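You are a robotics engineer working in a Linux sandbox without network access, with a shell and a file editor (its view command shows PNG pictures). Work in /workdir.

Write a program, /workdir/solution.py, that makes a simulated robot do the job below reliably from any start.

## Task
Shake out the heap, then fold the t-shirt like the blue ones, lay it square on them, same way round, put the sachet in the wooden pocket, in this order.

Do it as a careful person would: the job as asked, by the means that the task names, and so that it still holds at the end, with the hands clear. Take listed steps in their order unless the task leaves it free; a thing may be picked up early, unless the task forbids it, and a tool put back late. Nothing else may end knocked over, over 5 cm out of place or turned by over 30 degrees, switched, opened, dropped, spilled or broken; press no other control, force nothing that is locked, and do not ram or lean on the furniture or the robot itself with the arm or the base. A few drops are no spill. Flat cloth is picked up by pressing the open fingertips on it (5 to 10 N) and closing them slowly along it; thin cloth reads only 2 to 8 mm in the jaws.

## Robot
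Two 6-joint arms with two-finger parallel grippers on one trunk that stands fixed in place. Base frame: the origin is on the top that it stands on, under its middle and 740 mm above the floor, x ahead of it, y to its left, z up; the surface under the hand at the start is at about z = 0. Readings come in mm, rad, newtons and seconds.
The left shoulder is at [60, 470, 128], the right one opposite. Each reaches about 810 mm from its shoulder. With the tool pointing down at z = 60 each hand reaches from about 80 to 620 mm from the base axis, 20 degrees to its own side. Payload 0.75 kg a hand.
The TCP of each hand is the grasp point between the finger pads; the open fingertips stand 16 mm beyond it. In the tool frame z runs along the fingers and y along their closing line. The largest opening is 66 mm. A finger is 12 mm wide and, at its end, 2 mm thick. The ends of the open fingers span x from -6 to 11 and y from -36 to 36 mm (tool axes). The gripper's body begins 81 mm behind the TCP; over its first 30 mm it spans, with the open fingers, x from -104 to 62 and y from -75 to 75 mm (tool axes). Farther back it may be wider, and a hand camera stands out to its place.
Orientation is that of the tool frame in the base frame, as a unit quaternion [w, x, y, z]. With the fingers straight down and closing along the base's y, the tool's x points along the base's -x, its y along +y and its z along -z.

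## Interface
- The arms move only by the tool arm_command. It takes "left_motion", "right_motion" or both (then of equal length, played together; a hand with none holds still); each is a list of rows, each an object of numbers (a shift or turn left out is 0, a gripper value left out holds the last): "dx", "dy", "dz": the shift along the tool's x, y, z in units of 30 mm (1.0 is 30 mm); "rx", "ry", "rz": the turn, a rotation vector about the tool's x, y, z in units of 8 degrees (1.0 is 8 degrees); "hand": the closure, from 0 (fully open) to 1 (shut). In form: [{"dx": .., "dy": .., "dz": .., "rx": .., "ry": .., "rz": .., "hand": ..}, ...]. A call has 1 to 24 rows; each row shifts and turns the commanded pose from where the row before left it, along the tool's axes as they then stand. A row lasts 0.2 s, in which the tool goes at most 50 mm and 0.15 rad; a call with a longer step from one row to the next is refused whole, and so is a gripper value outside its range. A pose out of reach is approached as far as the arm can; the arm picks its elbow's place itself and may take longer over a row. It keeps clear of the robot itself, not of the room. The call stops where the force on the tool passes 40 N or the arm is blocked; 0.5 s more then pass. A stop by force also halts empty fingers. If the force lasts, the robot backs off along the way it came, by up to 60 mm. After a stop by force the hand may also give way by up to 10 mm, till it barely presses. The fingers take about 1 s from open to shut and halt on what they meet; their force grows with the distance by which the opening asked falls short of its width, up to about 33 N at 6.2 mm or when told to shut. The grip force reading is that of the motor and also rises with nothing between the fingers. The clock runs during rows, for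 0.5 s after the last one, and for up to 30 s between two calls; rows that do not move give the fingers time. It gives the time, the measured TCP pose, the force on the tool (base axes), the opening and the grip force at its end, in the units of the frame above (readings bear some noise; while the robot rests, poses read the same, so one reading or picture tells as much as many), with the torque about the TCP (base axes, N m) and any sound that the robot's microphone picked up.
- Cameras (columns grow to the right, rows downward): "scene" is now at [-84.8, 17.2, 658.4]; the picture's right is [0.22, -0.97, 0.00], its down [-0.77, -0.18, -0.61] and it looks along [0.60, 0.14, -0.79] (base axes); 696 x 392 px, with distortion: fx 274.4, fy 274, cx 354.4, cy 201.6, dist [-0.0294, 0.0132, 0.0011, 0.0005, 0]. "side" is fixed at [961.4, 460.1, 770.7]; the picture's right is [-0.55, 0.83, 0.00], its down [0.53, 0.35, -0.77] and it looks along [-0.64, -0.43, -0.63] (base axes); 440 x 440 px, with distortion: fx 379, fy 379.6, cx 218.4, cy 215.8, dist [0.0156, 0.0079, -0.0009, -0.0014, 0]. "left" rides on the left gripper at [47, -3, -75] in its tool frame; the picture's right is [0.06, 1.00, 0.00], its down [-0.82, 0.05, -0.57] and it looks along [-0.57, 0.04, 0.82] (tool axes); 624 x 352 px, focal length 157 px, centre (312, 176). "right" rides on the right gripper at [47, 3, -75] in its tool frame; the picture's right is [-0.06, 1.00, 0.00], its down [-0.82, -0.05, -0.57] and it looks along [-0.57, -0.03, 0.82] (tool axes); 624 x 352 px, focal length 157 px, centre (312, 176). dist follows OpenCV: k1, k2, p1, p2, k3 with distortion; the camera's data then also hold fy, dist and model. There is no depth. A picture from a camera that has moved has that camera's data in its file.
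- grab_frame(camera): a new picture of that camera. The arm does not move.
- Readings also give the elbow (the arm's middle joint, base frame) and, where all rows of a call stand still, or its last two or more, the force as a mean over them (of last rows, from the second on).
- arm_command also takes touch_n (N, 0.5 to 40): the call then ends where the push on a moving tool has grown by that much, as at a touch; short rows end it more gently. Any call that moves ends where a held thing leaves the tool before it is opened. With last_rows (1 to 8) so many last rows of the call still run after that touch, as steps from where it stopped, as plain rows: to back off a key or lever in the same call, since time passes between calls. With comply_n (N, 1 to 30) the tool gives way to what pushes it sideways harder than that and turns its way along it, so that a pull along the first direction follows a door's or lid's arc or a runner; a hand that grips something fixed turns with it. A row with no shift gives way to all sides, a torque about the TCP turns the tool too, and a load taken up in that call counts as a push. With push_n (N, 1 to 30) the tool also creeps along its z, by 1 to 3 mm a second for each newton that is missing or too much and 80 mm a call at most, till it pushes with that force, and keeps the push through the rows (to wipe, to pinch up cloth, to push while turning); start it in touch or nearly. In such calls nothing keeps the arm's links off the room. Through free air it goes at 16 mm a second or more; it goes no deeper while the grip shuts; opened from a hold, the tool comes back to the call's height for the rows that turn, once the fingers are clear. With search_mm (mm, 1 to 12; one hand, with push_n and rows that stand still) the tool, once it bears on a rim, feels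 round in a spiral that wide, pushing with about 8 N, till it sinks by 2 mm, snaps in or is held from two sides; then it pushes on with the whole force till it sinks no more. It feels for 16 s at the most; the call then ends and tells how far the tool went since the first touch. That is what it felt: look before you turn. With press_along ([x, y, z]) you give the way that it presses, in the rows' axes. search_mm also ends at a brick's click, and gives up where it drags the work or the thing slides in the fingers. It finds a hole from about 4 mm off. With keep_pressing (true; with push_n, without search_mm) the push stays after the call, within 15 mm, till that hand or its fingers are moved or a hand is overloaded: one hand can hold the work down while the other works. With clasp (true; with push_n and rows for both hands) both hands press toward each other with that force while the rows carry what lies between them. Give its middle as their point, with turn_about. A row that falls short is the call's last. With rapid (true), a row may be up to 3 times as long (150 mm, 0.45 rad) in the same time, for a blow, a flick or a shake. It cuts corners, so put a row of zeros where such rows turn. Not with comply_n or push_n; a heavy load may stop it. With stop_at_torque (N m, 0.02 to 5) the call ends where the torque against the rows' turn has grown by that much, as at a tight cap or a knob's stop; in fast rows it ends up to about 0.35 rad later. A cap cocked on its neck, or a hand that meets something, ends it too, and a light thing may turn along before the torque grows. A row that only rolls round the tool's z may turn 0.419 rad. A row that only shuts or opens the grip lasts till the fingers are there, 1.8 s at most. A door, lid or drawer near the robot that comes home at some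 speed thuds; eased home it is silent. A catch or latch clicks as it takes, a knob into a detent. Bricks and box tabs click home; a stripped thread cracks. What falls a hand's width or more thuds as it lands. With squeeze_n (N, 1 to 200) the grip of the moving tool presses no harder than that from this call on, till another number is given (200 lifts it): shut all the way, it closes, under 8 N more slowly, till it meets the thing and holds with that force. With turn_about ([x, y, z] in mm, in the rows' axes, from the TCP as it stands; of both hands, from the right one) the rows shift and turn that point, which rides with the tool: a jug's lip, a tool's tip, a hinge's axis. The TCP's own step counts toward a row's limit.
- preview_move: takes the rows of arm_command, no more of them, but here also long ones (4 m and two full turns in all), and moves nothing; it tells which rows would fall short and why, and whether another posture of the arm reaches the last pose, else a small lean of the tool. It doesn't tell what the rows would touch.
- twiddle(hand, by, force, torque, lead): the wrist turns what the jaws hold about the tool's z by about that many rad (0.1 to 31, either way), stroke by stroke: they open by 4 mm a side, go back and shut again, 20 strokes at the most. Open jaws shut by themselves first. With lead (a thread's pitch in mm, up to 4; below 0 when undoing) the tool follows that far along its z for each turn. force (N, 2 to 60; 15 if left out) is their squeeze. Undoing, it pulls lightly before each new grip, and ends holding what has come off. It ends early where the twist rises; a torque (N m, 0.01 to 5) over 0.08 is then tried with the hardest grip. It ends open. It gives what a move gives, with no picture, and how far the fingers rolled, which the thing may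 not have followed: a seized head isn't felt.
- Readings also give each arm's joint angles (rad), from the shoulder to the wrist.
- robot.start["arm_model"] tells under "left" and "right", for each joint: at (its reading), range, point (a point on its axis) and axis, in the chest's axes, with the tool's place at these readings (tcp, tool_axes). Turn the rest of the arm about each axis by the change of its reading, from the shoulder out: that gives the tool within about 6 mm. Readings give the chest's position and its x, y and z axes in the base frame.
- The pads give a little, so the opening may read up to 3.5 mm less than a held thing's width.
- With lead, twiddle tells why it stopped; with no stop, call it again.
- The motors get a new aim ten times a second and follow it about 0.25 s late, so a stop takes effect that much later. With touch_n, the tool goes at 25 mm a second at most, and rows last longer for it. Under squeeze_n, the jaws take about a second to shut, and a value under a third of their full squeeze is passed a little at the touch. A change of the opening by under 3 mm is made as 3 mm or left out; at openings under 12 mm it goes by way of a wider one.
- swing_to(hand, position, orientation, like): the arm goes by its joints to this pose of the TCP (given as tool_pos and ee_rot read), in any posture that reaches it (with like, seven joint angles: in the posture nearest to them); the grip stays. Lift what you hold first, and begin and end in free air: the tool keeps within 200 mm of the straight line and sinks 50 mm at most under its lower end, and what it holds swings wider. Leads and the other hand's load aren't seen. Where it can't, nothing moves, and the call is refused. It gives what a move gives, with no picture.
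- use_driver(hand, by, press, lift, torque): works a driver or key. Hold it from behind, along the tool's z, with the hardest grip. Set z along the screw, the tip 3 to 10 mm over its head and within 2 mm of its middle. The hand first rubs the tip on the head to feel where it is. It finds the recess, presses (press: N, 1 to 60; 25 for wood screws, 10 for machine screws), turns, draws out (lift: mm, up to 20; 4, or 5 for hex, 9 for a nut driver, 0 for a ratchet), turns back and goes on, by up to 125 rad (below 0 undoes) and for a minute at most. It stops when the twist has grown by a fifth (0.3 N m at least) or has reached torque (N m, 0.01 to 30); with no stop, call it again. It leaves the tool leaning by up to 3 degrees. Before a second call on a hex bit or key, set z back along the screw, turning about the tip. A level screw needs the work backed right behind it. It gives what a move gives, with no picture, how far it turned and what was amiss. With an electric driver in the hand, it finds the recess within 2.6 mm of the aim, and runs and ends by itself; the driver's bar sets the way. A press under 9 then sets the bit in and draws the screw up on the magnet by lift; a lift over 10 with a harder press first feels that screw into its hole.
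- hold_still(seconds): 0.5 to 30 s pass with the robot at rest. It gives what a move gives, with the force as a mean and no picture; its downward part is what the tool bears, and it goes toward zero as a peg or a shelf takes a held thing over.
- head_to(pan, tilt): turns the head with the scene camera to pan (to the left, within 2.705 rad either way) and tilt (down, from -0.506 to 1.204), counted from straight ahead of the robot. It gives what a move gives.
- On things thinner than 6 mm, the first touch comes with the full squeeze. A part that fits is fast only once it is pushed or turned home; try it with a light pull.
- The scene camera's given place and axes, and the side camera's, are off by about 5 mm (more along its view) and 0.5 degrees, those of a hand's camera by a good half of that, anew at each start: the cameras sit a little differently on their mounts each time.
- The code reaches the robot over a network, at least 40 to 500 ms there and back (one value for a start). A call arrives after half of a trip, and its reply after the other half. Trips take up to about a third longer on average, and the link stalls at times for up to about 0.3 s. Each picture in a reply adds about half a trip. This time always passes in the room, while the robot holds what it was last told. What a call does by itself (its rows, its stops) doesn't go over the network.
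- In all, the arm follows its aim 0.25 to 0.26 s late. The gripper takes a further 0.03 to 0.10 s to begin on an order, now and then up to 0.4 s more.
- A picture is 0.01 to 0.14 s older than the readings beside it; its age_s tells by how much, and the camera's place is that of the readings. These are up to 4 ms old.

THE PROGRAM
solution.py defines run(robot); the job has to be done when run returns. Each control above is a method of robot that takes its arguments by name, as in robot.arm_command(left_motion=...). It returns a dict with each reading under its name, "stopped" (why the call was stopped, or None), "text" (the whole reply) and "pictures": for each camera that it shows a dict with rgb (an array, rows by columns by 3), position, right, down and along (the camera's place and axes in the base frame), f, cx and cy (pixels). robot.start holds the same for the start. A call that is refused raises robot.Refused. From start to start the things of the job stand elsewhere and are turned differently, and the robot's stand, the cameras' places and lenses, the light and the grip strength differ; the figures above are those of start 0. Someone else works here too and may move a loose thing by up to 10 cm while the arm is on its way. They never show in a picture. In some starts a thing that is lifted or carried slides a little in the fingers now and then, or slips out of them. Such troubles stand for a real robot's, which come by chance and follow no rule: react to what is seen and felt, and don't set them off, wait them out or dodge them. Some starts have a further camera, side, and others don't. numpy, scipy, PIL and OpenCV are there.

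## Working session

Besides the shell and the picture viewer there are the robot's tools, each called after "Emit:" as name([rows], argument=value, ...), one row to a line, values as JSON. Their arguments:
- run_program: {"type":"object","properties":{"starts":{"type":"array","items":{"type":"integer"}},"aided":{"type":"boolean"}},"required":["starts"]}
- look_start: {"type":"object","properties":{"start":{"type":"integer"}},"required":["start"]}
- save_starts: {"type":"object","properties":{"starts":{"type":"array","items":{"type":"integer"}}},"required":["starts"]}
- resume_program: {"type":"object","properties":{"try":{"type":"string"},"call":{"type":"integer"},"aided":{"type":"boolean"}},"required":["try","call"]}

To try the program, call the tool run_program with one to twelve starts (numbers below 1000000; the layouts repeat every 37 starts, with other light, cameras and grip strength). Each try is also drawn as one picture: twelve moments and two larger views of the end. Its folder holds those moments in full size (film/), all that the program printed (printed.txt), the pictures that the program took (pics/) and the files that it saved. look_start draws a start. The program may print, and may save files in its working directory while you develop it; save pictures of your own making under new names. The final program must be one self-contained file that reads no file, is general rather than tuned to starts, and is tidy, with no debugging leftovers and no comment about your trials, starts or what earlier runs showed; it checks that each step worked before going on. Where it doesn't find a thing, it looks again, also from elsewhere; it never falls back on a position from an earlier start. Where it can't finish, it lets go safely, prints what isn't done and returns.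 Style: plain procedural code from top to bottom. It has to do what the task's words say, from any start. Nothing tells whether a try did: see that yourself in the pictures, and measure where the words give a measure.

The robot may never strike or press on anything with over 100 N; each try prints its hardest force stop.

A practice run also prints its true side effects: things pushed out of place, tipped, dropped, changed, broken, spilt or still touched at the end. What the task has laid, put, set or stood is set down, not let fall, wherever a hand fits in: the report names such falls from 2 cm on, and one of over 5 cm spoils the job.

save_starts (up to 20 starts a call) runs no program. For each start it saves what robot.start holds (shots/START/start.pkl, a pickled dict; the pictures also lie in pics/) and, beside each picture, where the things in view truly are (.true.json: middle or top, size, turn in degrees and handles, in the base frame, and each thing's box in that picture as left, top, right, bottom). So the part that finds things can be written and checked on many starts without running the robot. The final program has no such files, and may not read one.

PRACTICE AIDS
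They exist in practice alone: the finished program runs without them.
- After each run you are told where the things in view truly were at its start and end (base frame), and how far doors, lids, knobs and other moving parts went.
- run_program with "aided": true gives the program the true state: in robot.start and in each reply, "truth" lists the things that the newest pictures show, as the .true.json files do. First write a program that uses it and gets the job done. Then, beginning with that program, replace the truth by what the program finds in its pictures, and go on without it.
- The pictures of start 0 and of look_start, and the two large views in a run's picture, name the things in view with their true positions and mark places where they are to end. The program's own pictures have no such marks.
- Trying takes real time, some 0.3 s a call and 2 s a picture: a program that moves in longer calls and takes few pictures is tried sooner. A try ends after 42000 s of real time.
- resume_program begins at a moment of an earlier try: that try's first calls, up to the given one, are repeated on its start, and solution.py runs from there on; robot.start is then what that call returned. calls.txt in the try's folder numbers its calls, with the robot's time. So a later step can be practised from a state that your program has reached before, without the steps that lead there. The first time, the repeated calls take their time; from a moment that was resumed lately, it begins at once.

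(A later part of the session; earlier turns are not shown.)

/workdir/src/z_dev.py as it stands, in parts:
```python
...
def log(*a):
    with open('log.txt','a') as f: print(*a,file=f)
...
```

View /workdir/view/m.png

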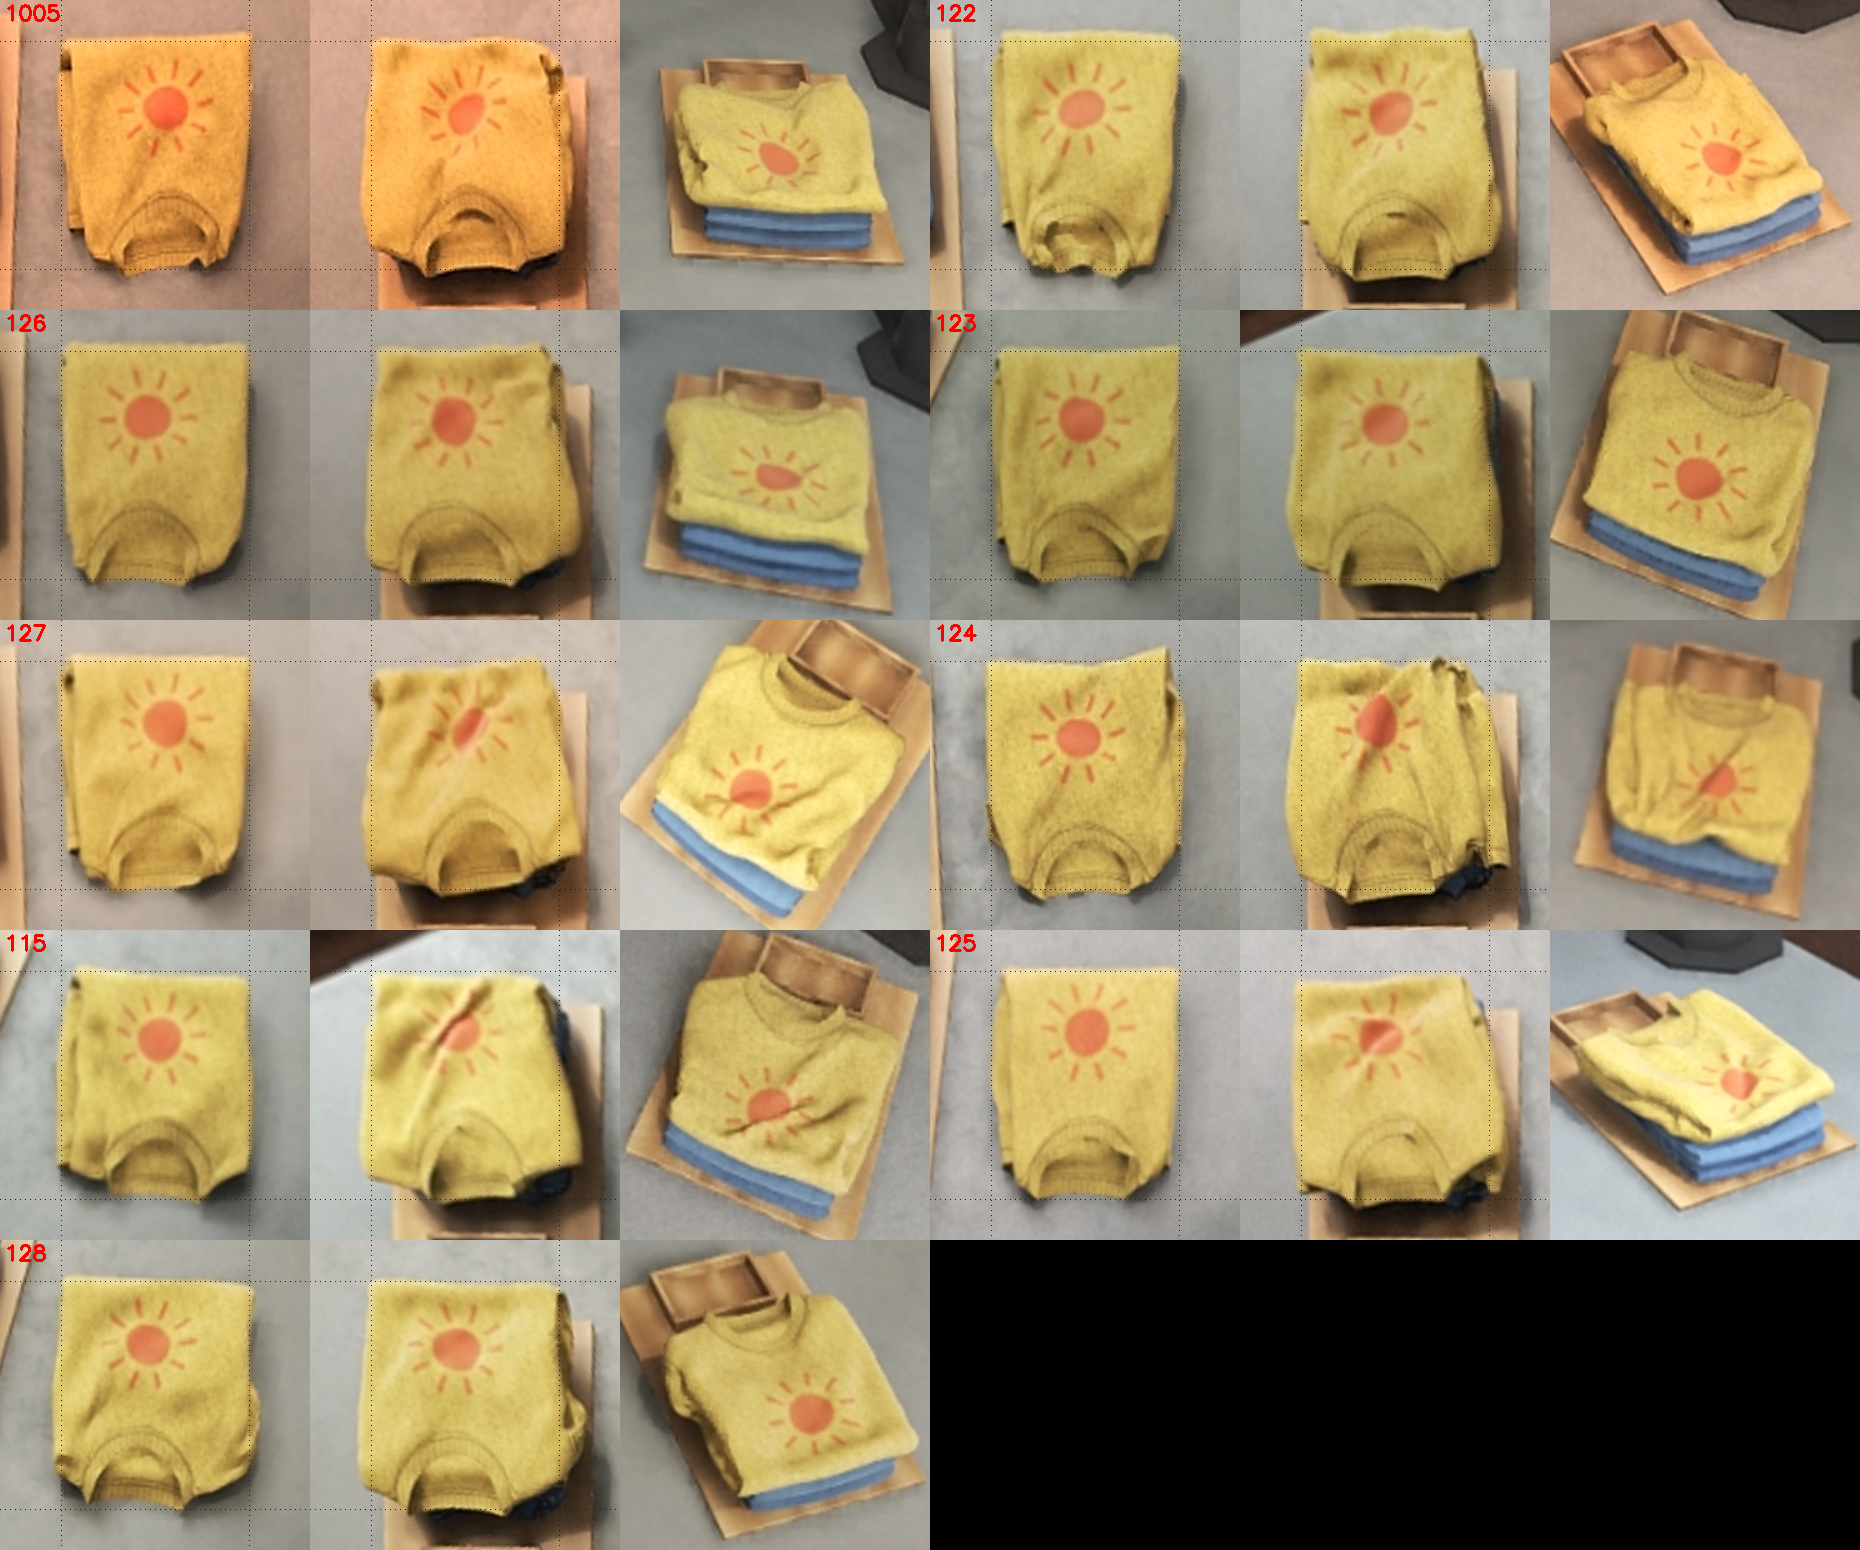

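```bash
cd /workdir/runs && cat ../dev/hg.py; for s in 1005 122 126 123 127 124 115 125 128; do echo "=== $s"; awk '/packet/{p=1} p' 032_start$s/log.txt | grep -vE "truth|^ +\[\{|board|work place|   at |wall" | grep -A40 -E "match|edge" | tail -32 | cut -c1-170 | grep -E "match|edge|pinch| l tip| r tip|half|lag|hang|off" ; done | head -230
```

```text
"""hg.py runs..: the side pictures from mid-carry to the pile"""
import sys; sys.path.insert(0,'/workdir/dev')
from sheet import *
from st2 import times
import re
fs=[]
for r in sys.argv[1:]:
    L=open(r+'/log.txt').read(); g=re.findall(r'== ([\d.]+) strip',L)
    if not g: continue
    fs+=[f for t,f in times(r) if 'side' in f and t>float(g[-1])][:int(os.environ.get('N',7))]+[None]
sheet(fs,W=2100)
=== 1005
[pinch] t=157.4
    l tip=[347.  -10.8  14.6] err=[13.9 -5.6 20.1] F=[8.5, -5.6, 14.1] w=6.5 g=32.6
    r tip=[345.3 -88.2  13.7] err=[13.   4.2 17.5] F=[7.2, 1.7, 13.3] w=4.2 g=33.2
   half [120.  93.] frame [252.6 -54.3  -1.8] grips {'left': array([83., 44.]), 'right': array([ 83., -44.])}
   lag {'left': array([ 0.,  1., -1.]), 'right': array([  1.,   1., -12.])} w [6.0, 3.9] T -3.8
   hang pile [295.1 196.2  -4. ] goal [296.4 201.7  -4. ]
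   lag {'left': array([ 2., -2.,  0.]), 'right': array([ 0., -2.,  0.])} w [6.2, 3.9] T -3.0
   lag {'left': array([-3.,  1.,  2.]), 'right': array([-4.,  0.,  1.])} w [6.2, 3.9] T -4.8
    l tip=[378.8 237.3  70.1] err=[-2.9  0.7  2.1] F=[-4.8, 1.7, 1.3] w=6.2 g=32.8
    r tip=[373.  155.7  69. ] err=[-3.8  0.3  1. ] F=[-6.7, -8.0, -0.6] w=3.9 g=32.8
   off [-10.  -4.]
   lag {'left': array([-2., -1.,  4.]), 'right': array([-2.,  2.,  6.])} w [6.2, 3.9] T 0.0
=== 122
[pinch] t=164.7
    l tip=[360.9 -12.3   9.2] err=[ 9.2 -3.1  9.7] F=[8.2, -5.8, 10.2] w=7.3 g=33.2
    r tip=[359.3 -92.7  10.7] err=[12.6  5.5 16.9] F=[6.6, 1.1, 13.1] w=5.1 g=33.2
   half [123.  89.] frame [267.4 -48.8  -5. ] grips {'left': array([89., 44.]), 'right': array([ 92., -44.])}
   lag {'left': array([1., 1., 1.]), 'right': array([  3.,   2., -12.])} w [7.3, 4.8] T -2.8
   hang pile [292.3 193.1  -2.9] goal [285.9 185.6  -2.9]
   lag {'left': array([ 0., -4., -2.]), 'right': array([ 0., -1., -0.])} w [7.3, 4.8] T -2.2
   lag {'left': array([-6., -1.,  3.]), 'right': array([-2.,  1.,  0.])} w [7.3, 4.8] T -4.6
    l tip=[369.8 222.6  71.1] err=[-6.  -0.6  3.1] F=[-4.0, 2.2, 0.6] w=7.3 g=33.0
    r tip=[374.4 140.1  68.4] err=[-2.4  1.3  0.4] F=[-6.6, -6.9, 0.1] w=4.8 g=33.0
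   off [ 5. -2.]
   lag {'left': array([-0., -2.,  4.]), 'right': array([ 3., -0.,  5.])} w [7.3, 4.8] T 0.8
=== 126
[pinch] t=156.8
    l tip=[386.   -7.2  13. ] err=[11.5 -4.7 18.6] F=[8.6, -6.5, 14.3] w=8.0 g=22.7
    r tip=[370.8 -88.5  10.7] err=[14.1  5.1 20.5] F=[6.8, 1.4, 14.5] w=7.3 g=22.9
   half [121.  92.] frame [272.7 -35.9  -7.8] grips {'left': array([89., 44.]), 'right': array([ 89., -44.])}
   lag {'left': array([  3.,  -1., -10.]), 'right': array([  2.,  -1., -12.])} w [6.6, 6.3] T -1.2
   hang pile [330.1 205.6  -9. ] goal [338.1 201.4  -9. ]
   lag {'left': array([ 1., -4., -1.]), 'right': array([-0., -4.,  1.])} w [6.6, 6.3] T -3.1
   lag {'left': array([-4., -1.,  2.]), 'right': array([-2.,  3.,  8.])} w [6.8, 6.3] T -0.7
    l tip=[430.2 228.9  70. ] err=[-4.4 -1.   2. ] F=[-5.3, 1.5, 1.6] w=6.8 g=23.0
    r tip=[415.5 148.2  75.8] err=[-1.6  3.2  7.8] F=[0.3, 0.1, 2.1] w=6.3 g=23.0
   off [ 4. -6.]
   lag {'left': array([-1., -4.,  1.]), 'right': array([ 2., -1.,  5.])} w [6.8, 6.3] T -4.2
=== 123
[pinch] t=190.8
    l tip=[358.    9.7  10.5] err=[12.2 -4.1 20.3] F=[7.4, -5.1, 14.7] w=7.0 g=31.2
    r tip=[364.2 -72.5  14.7] err=[12.7  7.2 21.2] F=[7.5, 3.0, 14.0] w=5.9 g=30.8
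   half [117.  91.] frame [271.5 -33.4   1.6] grips {'left': array([81., 44.]), 'right': array([ 82., -44.])}
   lag {'left': array([  1.,   1., -10.]), 'right': array([  2.,   2., -11.])} w [6.8, 5.3] T -1.0
   hang pile [358.5 239.6 -22.8] goal [354.5 236.6 -22.8]
   lag {'left': array([ 2., -1.,  0.]), 'right': array([ 1.,  0., -4.])} w [6.7, 5.3] T -3.2
   lag {'left': array([-4.,  2.,  4.]), 'right': array([-3.,  3.,  6.])} w [6.7, 5.3] T -1.4
    l tip=[440.4 247.1  72.5] err=[-4.4  1.6  4.5] F=[-5.7, 2.2, 0.0] w=6.7 g=31.1
    r tip=[411.4 167.3  74. ] err=[-3.4  2.9  6. ] F=[-1.5, -0.5, 2.4] w=5.3 g=31.0
   off [-7.  2.]
   lag {'left': array([-4.,  2.,  5.]), 'right': array([-4.,  5.,  9.])} w [6.8, 5.3] T 0.2
=== 127
[pinch] t=192.9
    l tip=[351.1 -30.2  13.7] err=[ 9.3 -3.6 13.1] F=[7.9, -5.4, 11.0] w=6.0 g=33.1
    r tip=[352.3 -98.2  14.9] err=[13.3  5.9 19.2] F=[7.8, 2.8, 14.2] w=6.2 g=32.7
   half [116.  92.] frame [266.5 -54.2  -5. ] grips {'left': array([83., 44.]), 'right': array([ 84., -44.])}
   lag {'left': array([1., 1., 2.]), 'right': array([  1.,   1., -11.])} w [6.0, 5.8] T -3.1
   hang pile [299.5 194.1  -3.1] goal [290.8 188.8  -3.1]
   lag {'left': array([ 1., -3.,  0.]), 'right': array([ 2., -3.,  0.])} w [6.0, 5.8] T -3.0
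   lag {'left': array([-5., -0.,  3.]), 'right': array([-2.,  0.,  3.])} w [6.0, 5.8] T -5.8
    l tip=[368.  219.9  71.2] err=[-4.9 -0.3  3.2] F=[-3.5, 2.8, 0.9] w=6.0 g=33.4
    r tip=[374.1 148.5  71.2] err=[-2.1  0.2  3.2] F=[-7.3, -8.7, 0.6] w=5.8 g=33.0
   off [-4. -4.]
   lag {'left': array([-5., -1.,  3.]), 'right': array([-3.,  1.,  5.])} w [6.0, 6.0] T -5.5
=== 124
[pinch] t=217.1
    l tip=[365.4 -40.6   9.4] err=[ 9.8 -2.8 12.9] F=[8.0, -7.1, 12.6] w=5.3 g=32.6
    r tip=[364.1 -95.7  14.3] err=[16.1  1.4 11.5] F=[7.7, 1.2, 14.8] w=5.0 g=32.3
   half [124.  98.] frame [281.  -55.6  -5.4] grips {'left': array([81., 44.]), 'right': array([ 84., -44.])}
   lag {'left': array([  3.,  -2., -19.]), 'right': array([  3.,   3., -21.])} w [5.3, 4.6] T 0.1
   hang pile [310.7 208.8  -2.8] goal [305.9 195.3  -2.8]
   lag {'left': array([ 1., -4., -2.]), 'right': array([  2.,  -0., -17.])} w [5.3, 4.6] T -3.2
   lag {'left': array([-2.,  0.,  2.]), 'right': array([-2., -1., -7.])} w [5.3, 4.6] T -1.3
    l tip=[385.6 221.1  69.9] err=[-2.4  0.3  1.9] F=[-4.2, 1.8, -0.1] w=5.3 g=33.0
    r tip=[386.5 160.8  61.1] err=[-2.5 -1.  -6.9] F=[-1.1, -0.8, 1.5] w=4.6 g=33.1
   off [-4. -1.]
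   lag {'left': array([-4.,  0.,  2.]), 'right': array([-4., -1., -5.])} w [5.3, 4.6] T -4.0
=== 115
    l tip=[359.1  -9.8   8.5] err=[14.5 -6.5 23.1] F=[8.1, -7.3, 16.2] w=7.2 g=26.1
    r tip=[359.7 -76.9   7.3] err=[10.8  5.7 14.6] F=[7.6, 1.9, 12.6] w=4.9 g=25.5
   half [115.  96.] frame [265.7 -44.   -1.1] grips {'left': array([79., 44.]), 'right': array([ 78., -44.])}
   lag {'left': array([ 2.,  1., -2.]), 'right': array([  2.,   2., -12.])} w [6.5, 4.9] T -2.9
   hang pile [361.8 225.5 -23.1] goal [362.1 224.5 -23.1]
   lag {'left': array([ 4., -2.,  0.]), 'right': array([-1., -2., -3.])} w [6.5, 4.9] T -3.9
   lag {'left': array([-2.,  2.,  3.]), 'right': array([-3.,  2.,  2.])} w [6.5, 4.9] T -3.8
    l tip=[445.8 228.4  71. ] err=[-1.5  1.6  3. ] F=[-7.5, 2.0, 0.5] w=6.5 g=25.9
    r tip=[417.9 162.6  70.4] err=[-3.4  1.8  2.4] F=[-4.4, -5.5, 1.4] w=4.9 g=26.0
   off [ -8. -12.]
   lag {'left': array([ 2., -0., -7.]), 'right': array([  1.,   5., -32.])} w [6.5, 4.9] T 2.8
   hang pile [361.8 225.5 -23.1] goal [374.3 232.5 -23.1]
   lag {'left': array([ 5., -1., -1.]), 'right': array([ 2.,  3., -7.])} w [6.5, 4.9] T 4.6
   lag {'left': array([-2.,  2.,  3.]), 'right': array([-3.,  2.,  3.])} w [6.5, 4.9] T -4.0
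    l tip=[457.6 236.6  71.5] err=[-1.9  1.7  3.5] F=[-5.4, 2.7, -0.7] w=6.5 g=26.0
    r tip=[430.6 170.6  71.2] err=[-2.9  1.8  3.2] F=[-4.5, -5.3, 0.5] w=4.9 g=25.8
   off [-1. -2.]
   lag {'left': array([-2.,  0.,  4.]), 'right': array([-2.,  3.,  3.])} w [6.5, 4.9] T 0.2
=== 125
[pinch] t=177.7
    l tip=[363.5 -42.8  17.5] err=[12.  -3.4 13.7] F=[8.1, -7.1, 11.5] w=6.4 g=22.8
    r tip=[ 373.2 -108.6    6.2] err=[13.3  6.9 19.9] F=[7.0, 3.4, 15.5] w=4.2 g=23.2
   half [114.  90.] frame [271.3 -70.   -1. ] grips {'left': array([81., 44.]), 'right': array([ 83., -44.])}
   lag {'left': array([-0., -0., -0.]), 'right': array([  3.,   1., -11.])} w [6.1, 3.5] T -1.2
   hang pile [346.2 182.5  -7.4] goal [350.2 172.5  -7.4]
   lag {'left': array([ 1., -5., -1.]), 'right': array([ 0., -1., -1.])} w [6.1, 3.5] T 2.6
   lag {'left': array([-4., -1.,  6.]), 'right': array([-3.,  2.,  4.])} w [6.1, 3.5] T -0.9
    l tip=[426.6 196.1  73.6] err=[-3.8 -1.1  5.6] F=[-6.1, 1.4, 0.6] w=6.1 g=23.2
    r tip=[429.2 128.6  71.8] err=[-3.   1.9  3.8] F=[-1.5, -0.4, 1.9] w=3.5 g=22.8
   off [ -1. -18.]
   lag {'left': array([ 2., -1., -9.]), 'right': array([  1.,   6., -24.])} w [6.1, 3.5] T 3.1
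   hang pile [346.2 182.5  -7.4] goal [353.8 190.7  -7.4]
   lag {'left': array([ 2., -5., -1.]), 'right': array([-1., -1., -2.])} w [6.1, 3.5] T 1.7
   lag {'left': array([-3., -2.,  4.]), 'right': array([-1.,  3.,  6.])} w [6.1, 3.5] T 0.5
    l tip=[431.5 213.6  72.5] err=[-2.5 -1.7  4.5] F=[-5.4, 1.4, -0.6] w=6.1 g=22.7
    r tip=[434.6 147.7  73.5] err=[-1.2  2.8  5.5] F=[1.6, 2.4, 1.6] w=3.5 g=22.8
   off [ 2. -2.]
   lag {'left': array([ 2., -4.,  7.]), 'right': array([3., 1., 6.])} w [6.1, 3.5] T 1.9
=== 128
    r tip=[ 374.3 -103.4    2.6] err=[ 2.4  5.4 16.1] F=[-4.9, -8.4, 15.5] w=39.6 g=0.1
[pinch] t=157.2
    l tip=[369.1 -25.9   3.6] err=[13.2 -7.1 22.2] F=[8.6, -7.5, 15.8] w=5.9 g=31.3
    r tip=[ 365.7 -101.5    2.7] err=[12.1  8.  19. ] F=[7.2, 3.1, 14.6] w=4.6 g=31.0
   half [115.  99.] frame [264.2 -68.9   2.2] grips {'left': array([85., 44.]), 'right': array([ 83., -44.])}
   lag {'left': array([ 1., -0., -8.]), 'right': array([  1.,   1., -10.])} w [5.9, 4.3] T -1.4
   hang pile [344.6 193.  -13.3] goal [351.7 196.7 -13.3]
   lag {'left': array([ 2., -2., -2.]), 'right': array([ 1., -0.,  0.])} w [5.9, 4.3] T -2.7
   lag {'left': array([-5.,  0.,  1.]), 'right': array([-2.,  2.,  2.])} w [5.9, 4.3] T -4.4
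    l tip=[441.  215.6  69.2] err=[-4.7  0.3  1.2] F=[-6.3, 1.8, -0.2] w=5.9 g=30.8
    r tip=[419.7 141.4  69.9] err=[-1.7  1.9  1.9] F=[-6.7, -7.1, 0.5] w=4.3 g=31.6
   off [-2. -5.]
   lag {'left': array([-4., -1.,  2.]), 'right': array([-1.,  2.,  5.])} w [5.9, 4.3] T -0.6
```

```bash
cd /workdir && cat src/x_exp.py src/x_short.py; cd runs; ls -d 02[6-9]* 03[01]* | tr '\n' ' '; for s in 127 124 115; do echo "=== $s"; awk '/ packet /{p=1} p' 032_start$s/log.txt | grep -E "match|edge|lag \{.*F|down|tip" | cut -c1-170 | head -24; done; sed -n 60,112p 032_start127/calls.txt | cut -c1-110
```

```text
# ---- experiment
def _run(robot):
    S.update(robot=robot, reading=robot.start, view=(0,1.0), home=None, squeeze=200, pinched={}, told=dict.fromkeys(HANDS, 200), closed={'left':closure(26),'right':closure(24)},
             offset={'left':vec(-2,-14),'right':vec(-2,-10)}, offsets={'left':[vec(0,-13)],'right':[vec(0.5,-10.5)]}, board=vec(188.8,226,-8.4))
    S['aim'] = {hand: parked(hand)[:2] for hand in HANDS}
    S['table'] = (GRID[...,0]<680)&(np.abs(GRID[...,1])<600)
    globals().update(X)
    pile = find_pile(picture('scene'), S['board'])
    lay_on_pile(pile, vec(125.5,-48.7,2.7))
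    lies_square(pile)
X=dict(FOLD_SPAN=48.)


# ---- experiment
def _run(robot):
    S.update(robot=robot, reading=robot.start, view=None, board=None, home=None, squeeze=200, pinched={},
             told=dict.fromkeys(HANDS, 200), closed=dict.fromkeys(HANDS, 0.))
    S['aim'] = {hand: measured(hand) for hand in HANDS}
    def rep(tag):
        log(tag, S['reading']['time_s'], S['reading'].get('stopped'), [l[:330] for l in S['reading']['text'].splitlines() if not re.match(r'(left|right)_|chest|time_s|head', l)])
        for h in HANDS: log('    ', h, 'meas', np.round(measured(h)[0], 1), 'aim', np.round(aim(h), 1), 'turn', np.round(turn_from(S['aim'][h][1], measured(h)[1]), 3), 'F', force(h))
    def raw(ways, pace, **k):
        paths = route(ways, pace); call = {}
        for h, p in paths.items():
            call[h + '_motion'], rapid = rows_for(h, p)
            if rapid: call['rapid'] = True
        S['reading'] = robot.arm_command(**call, **k); return paths
    R = facing(0)
    raw({'left': [point((400, 300), 200, R)], 'right': [point((300, -300), 200, R)]}, 95); rep('A')
    paths = raw({'left': [point((760, 300), 200, R)], 'right': [point((390, -300), 200, R)]}, 45); rep('B')
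    log([np.round(p[0]) for p in paths['left']], [np.round(p[0]) for p in paths['right']])
    log('preview', robot.preview_move(left_motion=[{'dx': 0.}]))
    for h in HANDS: S['aim'][h] = measured(h)[0], R
    raw({h: [point(aim(h)[:2] - (120, 0), aim(h)[2], R)] for h in HANDS}, 45); rep('C')
    q = Rotation.from_matrix(R).as_quat()
    S['reading'] = robot.swing_to(hand='right', position=[300., -350., 116.], orientation=[float(q[3]), *map(float, q[:3])]); S['aim']['right'] = vec(300, -350, 100), R; rep('D')
    raw({'right': [point((300, -350), 30, R)]}, 40); rep('E')
    raw({'right': [point((300, -350), -30, R)]}, 3, touch_n=5); rep('F')
    S['aim']['right'] = measured('right')[0], R
    raw({'right': [point((300, -350), 80, R)]}, 40); rep('G')
026_start0 027_start112 027_start113 027_start114 027_start115 027_start116 027_start117 027_start118 027_start119 027_start120 027_start121 027_start139 027_start141 === 127
    l tip=[232.6 218.1  11.8] err=[ 1.9 -3.   5. ] F=[-0.9, 1.4, 1.4] w=5.8 g=33.4
   match left [ -8. -10.] miss 0.025
   edge left 0.0
   match right [-6.  4.] miss 0.036
   edge right 0.0
   lag {'left': array([ 2.3,  0.3, -1.1]), 'right': array([2.6, 1.4, 9.4])} F {'left': np.float64(0.7), 'right': np.float64(1.2)}
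[down] t=190.6
    l tip=[366.5 -29.7  10.9] err=[ 4.2 -1.3  5.9] F=[4.9, -3.2, 9.0] w=41.0 g=0.1
    r tip=[ 361.5 -102.    15. ] err=[ 4.4  3.7 12.8] F=[1.4, -0.4, 6.5] w=40.8 g=0.3
    l tip=[351.1 -30.2  13.7] err=[ 9.3 -3.6 13.1] F=[7.9, -5.4, 11.0] w=6.0 g=33.1
    r tip=[352.3 -98.2  14.9] err=[13.3  5.9 19.2] F=[7.8, 2.8, 14.2] w=6.2 g=32.7
    l tip=[368.  219.9  71.2] err=[-4.9 -0.3  3.2] F=[-3.5, 2.8, 0.9] w=6.0 g=33.4
    r tip=[374.1 148.5  71.2] err=[-2.1  0.2  3.2] F=[-7.3, -8.7, 0.6] w=5.8 g=33.0
=== 124
    l tip=[352.7 365.5  11.1] err=[ 1.8 -1.4  3.5] F=[1.3, -0.5, 7.4] w=5.6 g=33.2
   match left [ -8. -20.] miss 0.088
   edge left 1.0
   match right [-8.  8.] miss 0.161
   edge right -3.0
   lag {'left': array([ 0.8, -0.3,  4.2]), 'right': array([ 5.2, -3.5,  1.1])} F {'left': np.float64(2.1), 'right': np.float64(2.7)}
[down] t=214.7
    l tip=[379.3 -41.4   8.8] err=[ 2.9 -1.7  9.4] F=[1.9, -1.2, 13.8] w=39.6 g=0.0
    r tip=[ 374.1 -100.6   14.4] err=[ 7.8 -1.8  5.4] F=[1.7, -0.2, 6.9] w=40.6 g=0.3
    l tip=[365.4 -40.6   9.4] err=[ 9.8 -2.8 12.9] F=[8.0, -7.1, 12.6] w=5.3 g=32.6
    r tip=[364.1 -95.7  14.3] err=[16.1  1.4 11.5] F=[7.7, 1.2, 14.8] w=5.0 g=32.3
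    l tip=[385.6 221.1  69.9] err=[-2.4  0.3  1.9] F=[-4.2, 1.8, -0.1] w=5.3 g=33.0
    r tip=[386.5 160.8  61.1] err=[-2.5 -1.  -6.9] F=[-1.1, -0.8, 1.5] w=4.6 g=33.1
=== 115
    l tip=[254.7 283.   12.1] err=[ 2.9 -3.5  6.1] F=[0.5, -0.2, 5.7] w=5.7 g=26.2
   match left [ 6. -4.] miss 0.039
   edge left -2.0
   match right [2. 8.] miss 0.344
    l tip=[376.5  -8.8  47.8] err=[2.  1.2 3.8] F=[-5.7, 6.3, -0.7] w=40.7 g=0.0
    r tip=[350.3 -78.8  47.2] err=[-2.1 -2.9  3.2] F=[-3.4, -2.4, 0.6] w=40.7 g=0.0
   match left [ 6. -4.] miss 0.039
   edge left -2.0
   match right [2. 8.] miss 0.231
   edge right 2.0
   lag {'left': array([ 5.5, -0.9,  9.4]), 'right': array([-3.2, -0.1,  3.4])} F {'left': np.float64(2.1), 'right': np.float64(1.6)}
[down] t=167.9
    l tip=[371.3  -5.7   7.8] err=[ 6.6 -2.  11.5] F=[2.0, -1.0, 5.6] w=40.7 g=0.0
    r tip=[365.  -81.8  10.7] err=[-2.4  1.1  4.3] F=[-3.9, -2.4, 1.7] w=40.7 g=0.4
[down] t=169.1
    l tip=[371.8  -7.5   6.6] err=[ 7.  -3.7 18.4] F=[2.5, 0.0, 11.0] w=41.0 g=0.8
    r tip=[367.  -80.4   6.9] err=[-0.4  2.6  9.8] F=[-3.8, -5.2, 8.6] w=40.3 g=0.1
    l tip=[359.1  -9.8   8.5] err=[14.5 -6.5 23.1] F=[8.1, -7.3, 16.2] w=7.2 g=26.1
    r tip=[359.7 -76.9   7.3] err=[10.8  5.7 14.6] F=[7.6, 1.9, 12.6] w=4.9 g=25.5
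    l tip=[445.8 228.4  71. ] err=[-1.5  1.6  3. ] F=[-7.5, 2.0, 0.5] w=6.5 g=25.9
    r tip=[417.9 162.6  70.4] err=[-3.4  1.8  2.4] F=[-4.4, -5.5, 1.4] w=4.9 g=26.0
    l tip=[457.6 236.6  71.5] err=[-1.9  1.7  3.5] F=[-5.4, 2.7, -0.7] w=6.5 g=26.0
    r tip=[430.6 170.6  71.2] err=[-2.9  1.8  3.2] F=[-4.5, -5.3, 0.5] w=4.9 g=25.8
60 122.8 s arm_command
61 123.8 s arm_command
62 125.5 s arm_command
63 130.0 s arm_command
64 133.8 s arm_command
65 137.7 s arm_command
66 142.1 s arm_command
67 142.5 s grab_frame
68 145.5 s arm_command
69 145.9 s grab_frame
70 146.6 s grab_frame
71 148.2 s arm_command
72 149.9 s arm_command
73 152.2 s arm_command
74 155.9 s arm_command
75 156.3 s grab_frame
76 157.1 s grab_frame
77 161.4 s arm_command
78 161.8 s grab_frame
79 165.7 s arm_command
80 166.1 s grab_frame
81 166.8 s grab_frame
82 167.7 s grab_frame
83 170.3 s arm_command
84 170.6 s grab_frame
85 172.6 s arm_command
86 174.9 s arm_command
87 177.8 s arm_command
88 178.2 s grab_frame
89 181.8 s arm_command
90 182.2 s grab_frame
91 182.9 s grab_frame
92 183.6 s grab_frame
93 186.5 s arm_command
94 186.8 s grab_frame
95 187.5 s grab_frame
96 189.2 s arm_command
97 190.6 s arm_command
98 192.9 s arm_command
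99 193.3 s grab_frame
100 197.4 s arm_command
101 197.8 s grab_frame
102 200.6 s arm_command
103 201.0 s grab_frame
104 205.4 s arm_command
105 205.8 s grab_frame
106 206.5 s grab_frame
107 207.8 s arm_command
108 208.2 s grab_frame
109 213.0 s arm_command
110 213.4 s grab_frame
111 214.1 s grab_frame
112 214.6 s grab_framels: cannot access '03[01]*': No such file or directory
```

```bash
cd /workdir/runs && N=7 python3 ../dev/hg.py 032_start126 032_start127 032_start115 032_start124
```

```text
(no output)
```

View /workdir/view/m.png

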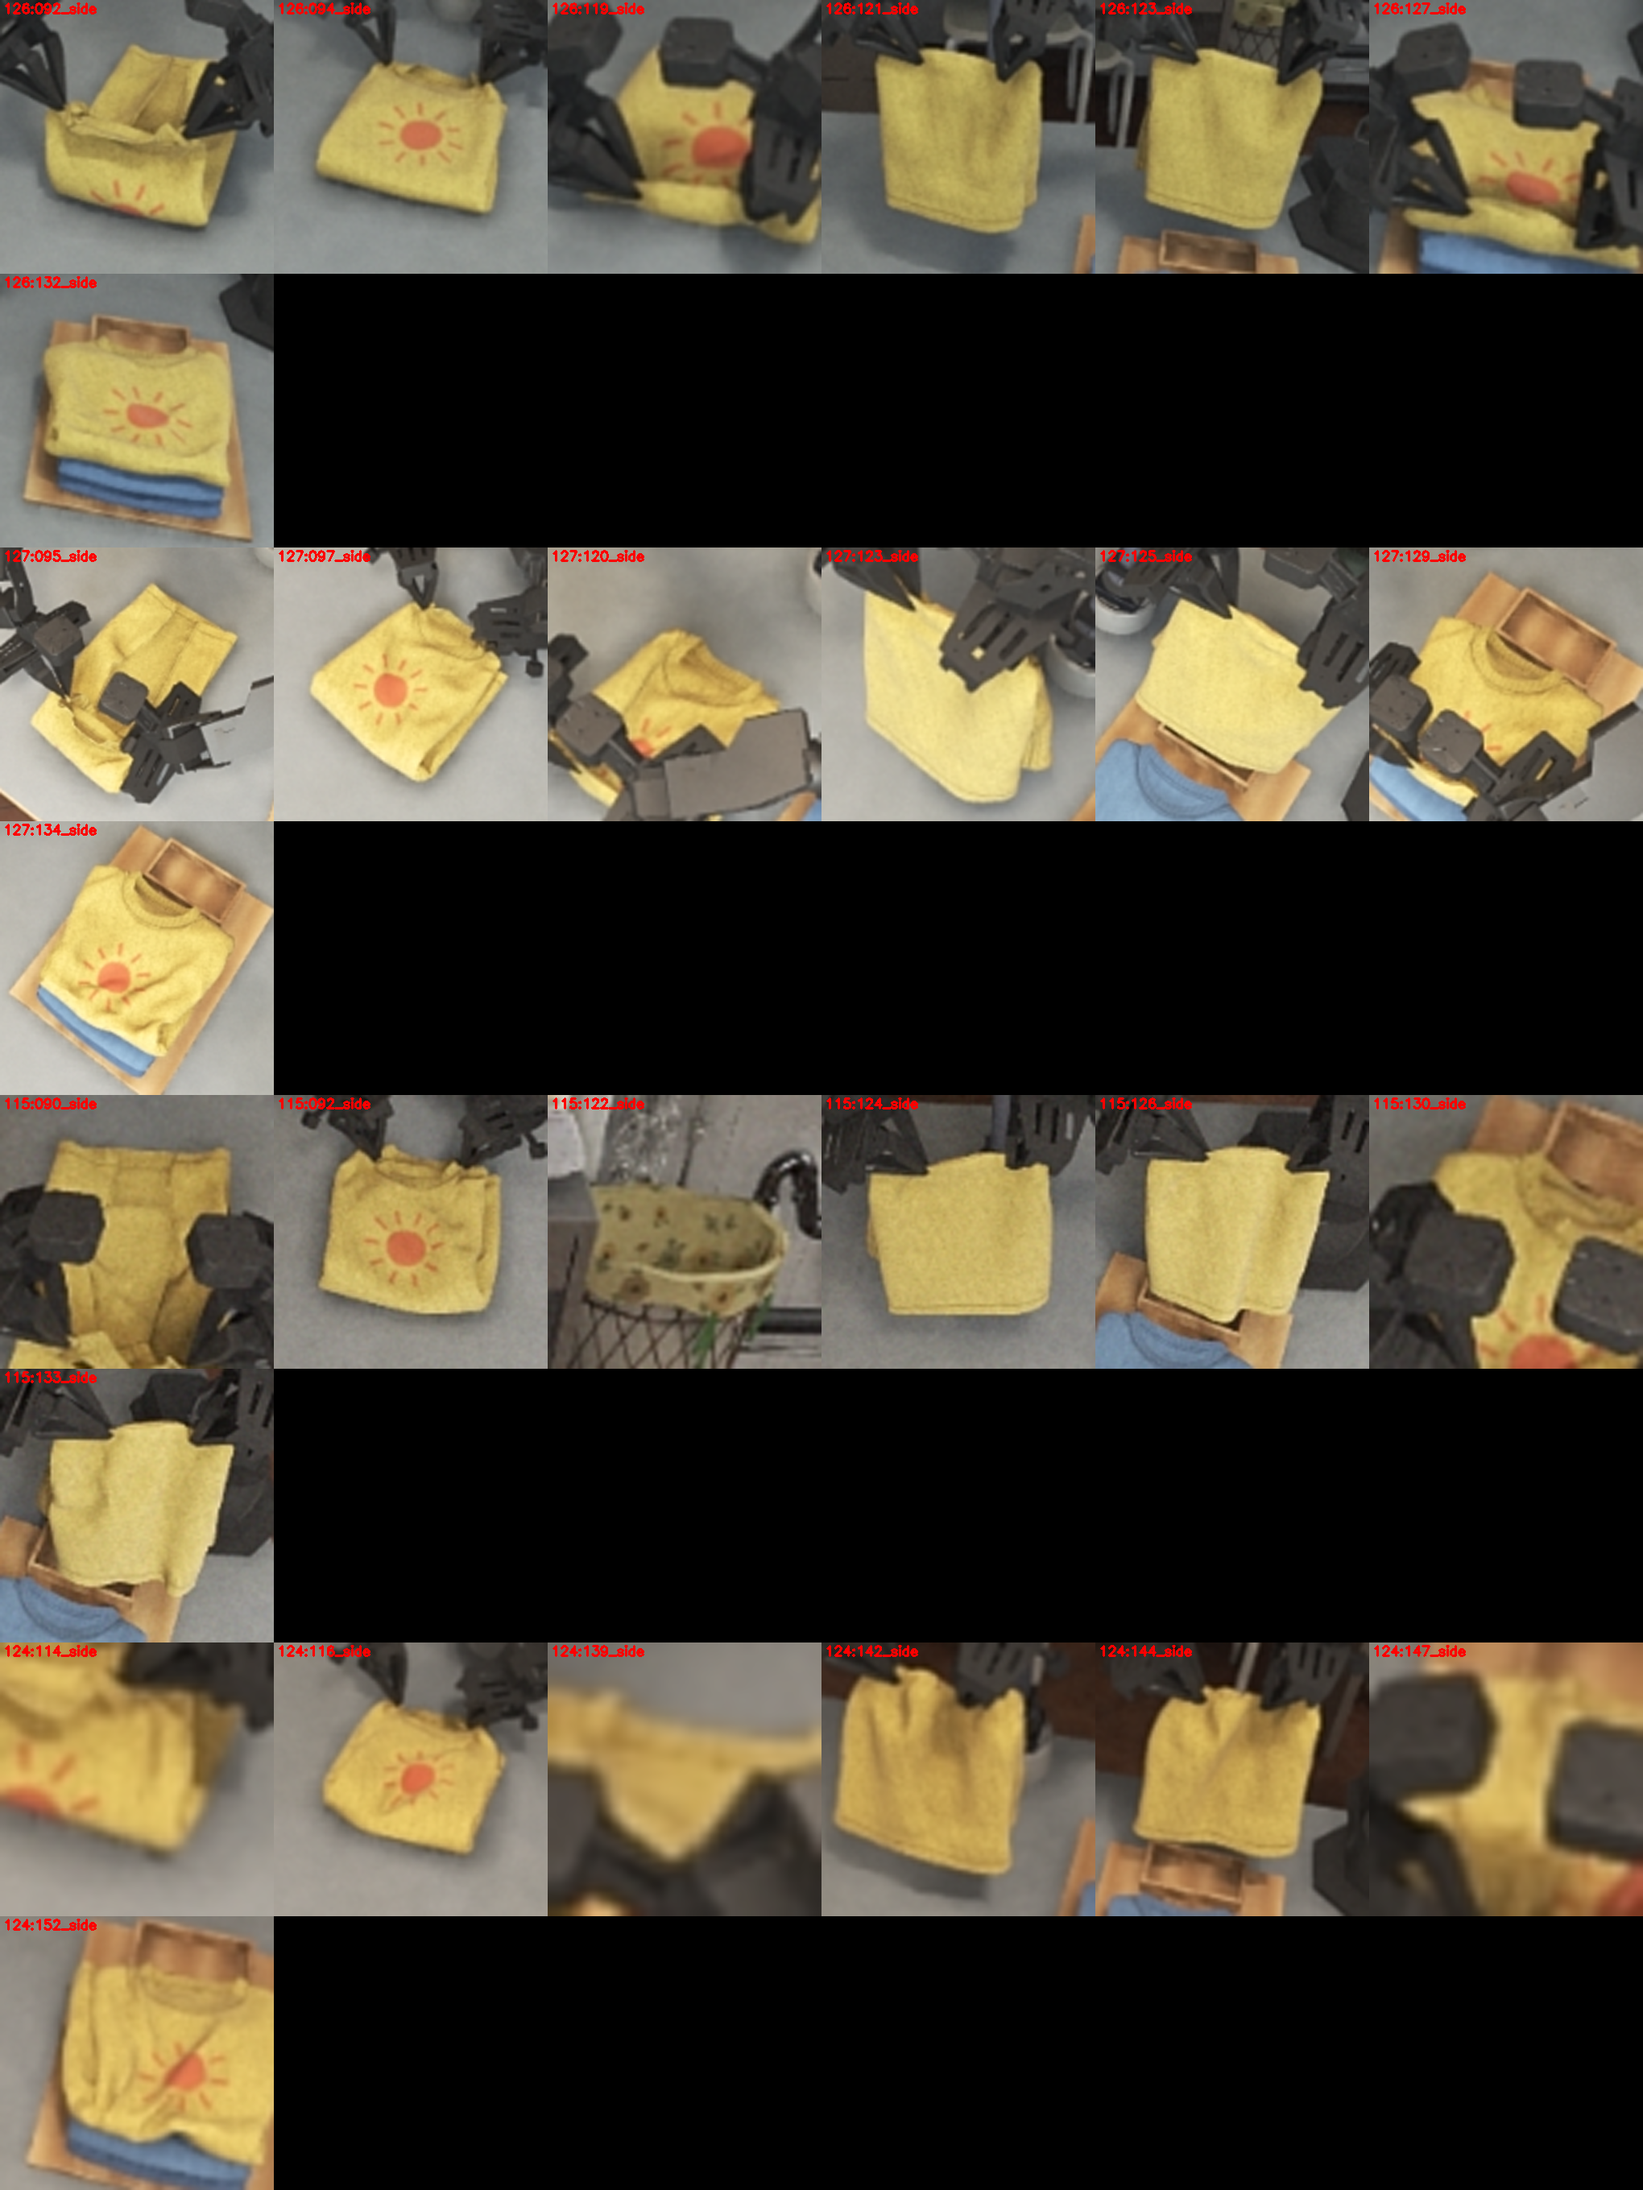

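```bash
cd /workdir/runs && python3 - <<'E'
import re,glob,numpy as np
for r in sorted(glob.glob('032_*')+glob.glob('027_*')):
    L=open(r+'/log.txt').read(); out={'left':[],'right':[]}; st='h'
    for l in L.splitlines():
        if l.startswith('=='): st={'shake':'h','sides':'w' if 'waist' in l else 'c','strip':'s','packet':'F','board':'F'}.get(l.split()[2],st)
        m=re.match(r'\s+match (\w+) \[([^\]]*)\] miss ([\d.]+)',l)
        if m: v=np.array(m[2].split(),float); out[m[1]].append(f"{st}({v[0]:.0f},{v[1]:.0f})"+('!' if float(m[3])>.1 else ''))
    print(r); [print('   ',h[0],' '.join(o[:14])) for h,o in out.items()]
E
```

```text
027_start112
    l h(10,-12) w(12,-16) c(8,-12) s(26,-28) s(22,-40) s(42,-40) F(14,-30)! h(30,-34)
    r h(8,4) w(6,6) c(6,10) s(16,10) s(16,10) h(10,8)
027_start113
    l h(4,-10) w(4,-4) c(4,-4) s(-2,-8) F(-6,-2)
    r h(-2,-12) w(-4,-12) c(-6,-6) s(0,-8) F(-2,-10)
027_start114
    l h(10,-2) w(10,-4) c(8,0) s(6,-4) F(10,0)
    r h(6,-8) w(6,-10) c(4,-4) s(2,-2) F(6,-8)
027_start115
    l h(4,-6) w(2,-6) c(4,-4) s(2,-8) F(0,-2) h(-2,-10) h(0,-6)
    r h(4,0) w(0,4) c(-2,2) s(2,2) F(0,2)! h(4,6) h(-6,6)
027_start116
    l h(-6,-6) w(-8,-2) c(0,-6)! c(4,-8)! c(0,-6)! h(-12,-16)! h(-12,-16)! h(-36,-14)! h(-36,-14)! h(-26,0)! h(-26,0)!
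    r h(-2,4) w(-8,6)
027_start117
    l h(-4,6) w(-4,6) c(-4,4) s(-2,4) F(-6,2)
    r h(-2,2) w(-4,-6) c(-4,4) s(2,8) F(0,4)!
027_start118
    l h(-2,8) h(-2,10) h(0,8) w(6,10) c(0,8) c(-2,10) s(-12,8) F(0,12)
    r h(2,-2) h(2,-4) w(0,-2) c(0,2) s(2,4) F(16,8)
027_start119
    l h(-6,-8) w(-10,-6) c(-8,-8) s(-6,-10) F(-6,-6)
    r h(-8,0) w(-10,2) w(-8,4) c(-10,0) s(-8,-2) F(-8,-2)
027_start120
    l h(8,8) h(2,10) h(-4,12) h(8,8) h(-6,10)
    r h(4,4) h(0,8) h(6,4) h(-6,10) h(6,6) h(-6,12)
027_start121
    l h(2,12) h(16,16) h(2,12) h(16,16) h(-4,8) h(2,12) w(10,12) c(6,10)
    r h(2,-6) h(18,-14) h(14,-6) h(18,-14) h(12,-4) h(4,-6) h(-4,-4) w(10,-12) c(4,-4)
027_start139
    l h(0,2) w(-6,-2) c(-2,0) c(0,8) s(-8,8) s(-10,6) s(-14,4) s(-8,8) s(-10,6) s(-16,10) s(-8,6) s(-2,6) F(4,8)
    r h(6,-4) w(2,-2) c(2,2) s(10,4) s(12,0) s(14,2) F(14,4)
027_start141
    l h(8,-4) w(8,-4) c(10,-6) s(10,-6) F(4,-2) F(6,0)!
    r h(8,2) w(6,8) c(8,6) s(18,8) F(12,2) F(14,-2)
032_start1005
    l h(-2,12) w(2,10) c(0,8) s(4,4) F(2,6)
    r h(0,2) w(0,-2) c(2,4) s(4,6) F(0,10)!
032_start112
    l h(10,-12) w(10,-16) c(8,-12) s(24,-24) s(24,-32) s(42,-34)! s(46,-40)!
    r h(8,4) h(12,8) w(10,4) c(8,10) s(18,14) s(20,24)! s(20,24)!
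032_start115
    l h(2,-6) w(6,-4) c(4,-4) s(2,-8) F(6,-4) F(6,-4)
    r h(2,0) w(-4,2) c(0,0) s(2,2) s(-14,14) F(2,8)! F(2,8)!
032_start116
    l h(0,-4) w(2,0) c(-2,-4)! s(-16,0)
    r h(-2,-4) h(0,-8) w(-4,4) c(-10,2) s(-2,-6) s(-2,-8)!
032_start122
    l h(-8,-8) w(-8,-12) c(-6,-12) s(-8,-8) F(-8,2)
    r h(-4,-4) h(-2,-8) w(6,-10) c(-8,-2) c(-10,-2) s(-14,-4) F(-10,2)
032_start123
    l h(-6,-2) w(-2,2) c(-4,-6) s(-8,-6) F(-4,0)
    r h(-2,-6) w(-8,-2) c(-2,-4) s(0,0) F(0,0)
032_start124
    l h(-6,-16) w(-6,-20) c(-4,-16) s(-4,-20) s(-16,-26) F(-8,-20)
    r h(-6,-6) h(-8,-8) w(6,-12) w(4,-14) c(-2,-6) s(-8,2) F(-8,8)!
032_start125
    l h(-2,-16) w(0,-20) c(4,-20) s(14,-18) s(2,-24) F(2,-14)
    r h(6,-4) w(2,2) c(2,-2) s(8,-6) s(4,8) F(8,4)!
032_start126
    l h(8,0) w(8,-4) c(8,-4) s(12,-2) F(10,2)
    r h(6,-6) w(16,-8) c(2,-6) s(4,-4) F(4,0)
032_start127
    l h(-12,-8) w(-10,-10) c(-12,-10) s(-8,-14) F(-8,-10)
    r h(-8,0) w(-4,-4) c(-8,2) s(-8,2) F(-6,4)
032_start128
    l h(10,4) w(10,2) c(8,4) s(6,4) s(0,-10) F(12,0)!
    r h(10,4) w(6,10) c(8,6) s(6,6) F(6,4)!
032_start139
    l h(0,2) w(4,0) c(-2,0) c(-4,2) s(-8,6) s(-8,-6)
    r h(4,-4) w(0,0) c(2,-2) s(10,2)
```

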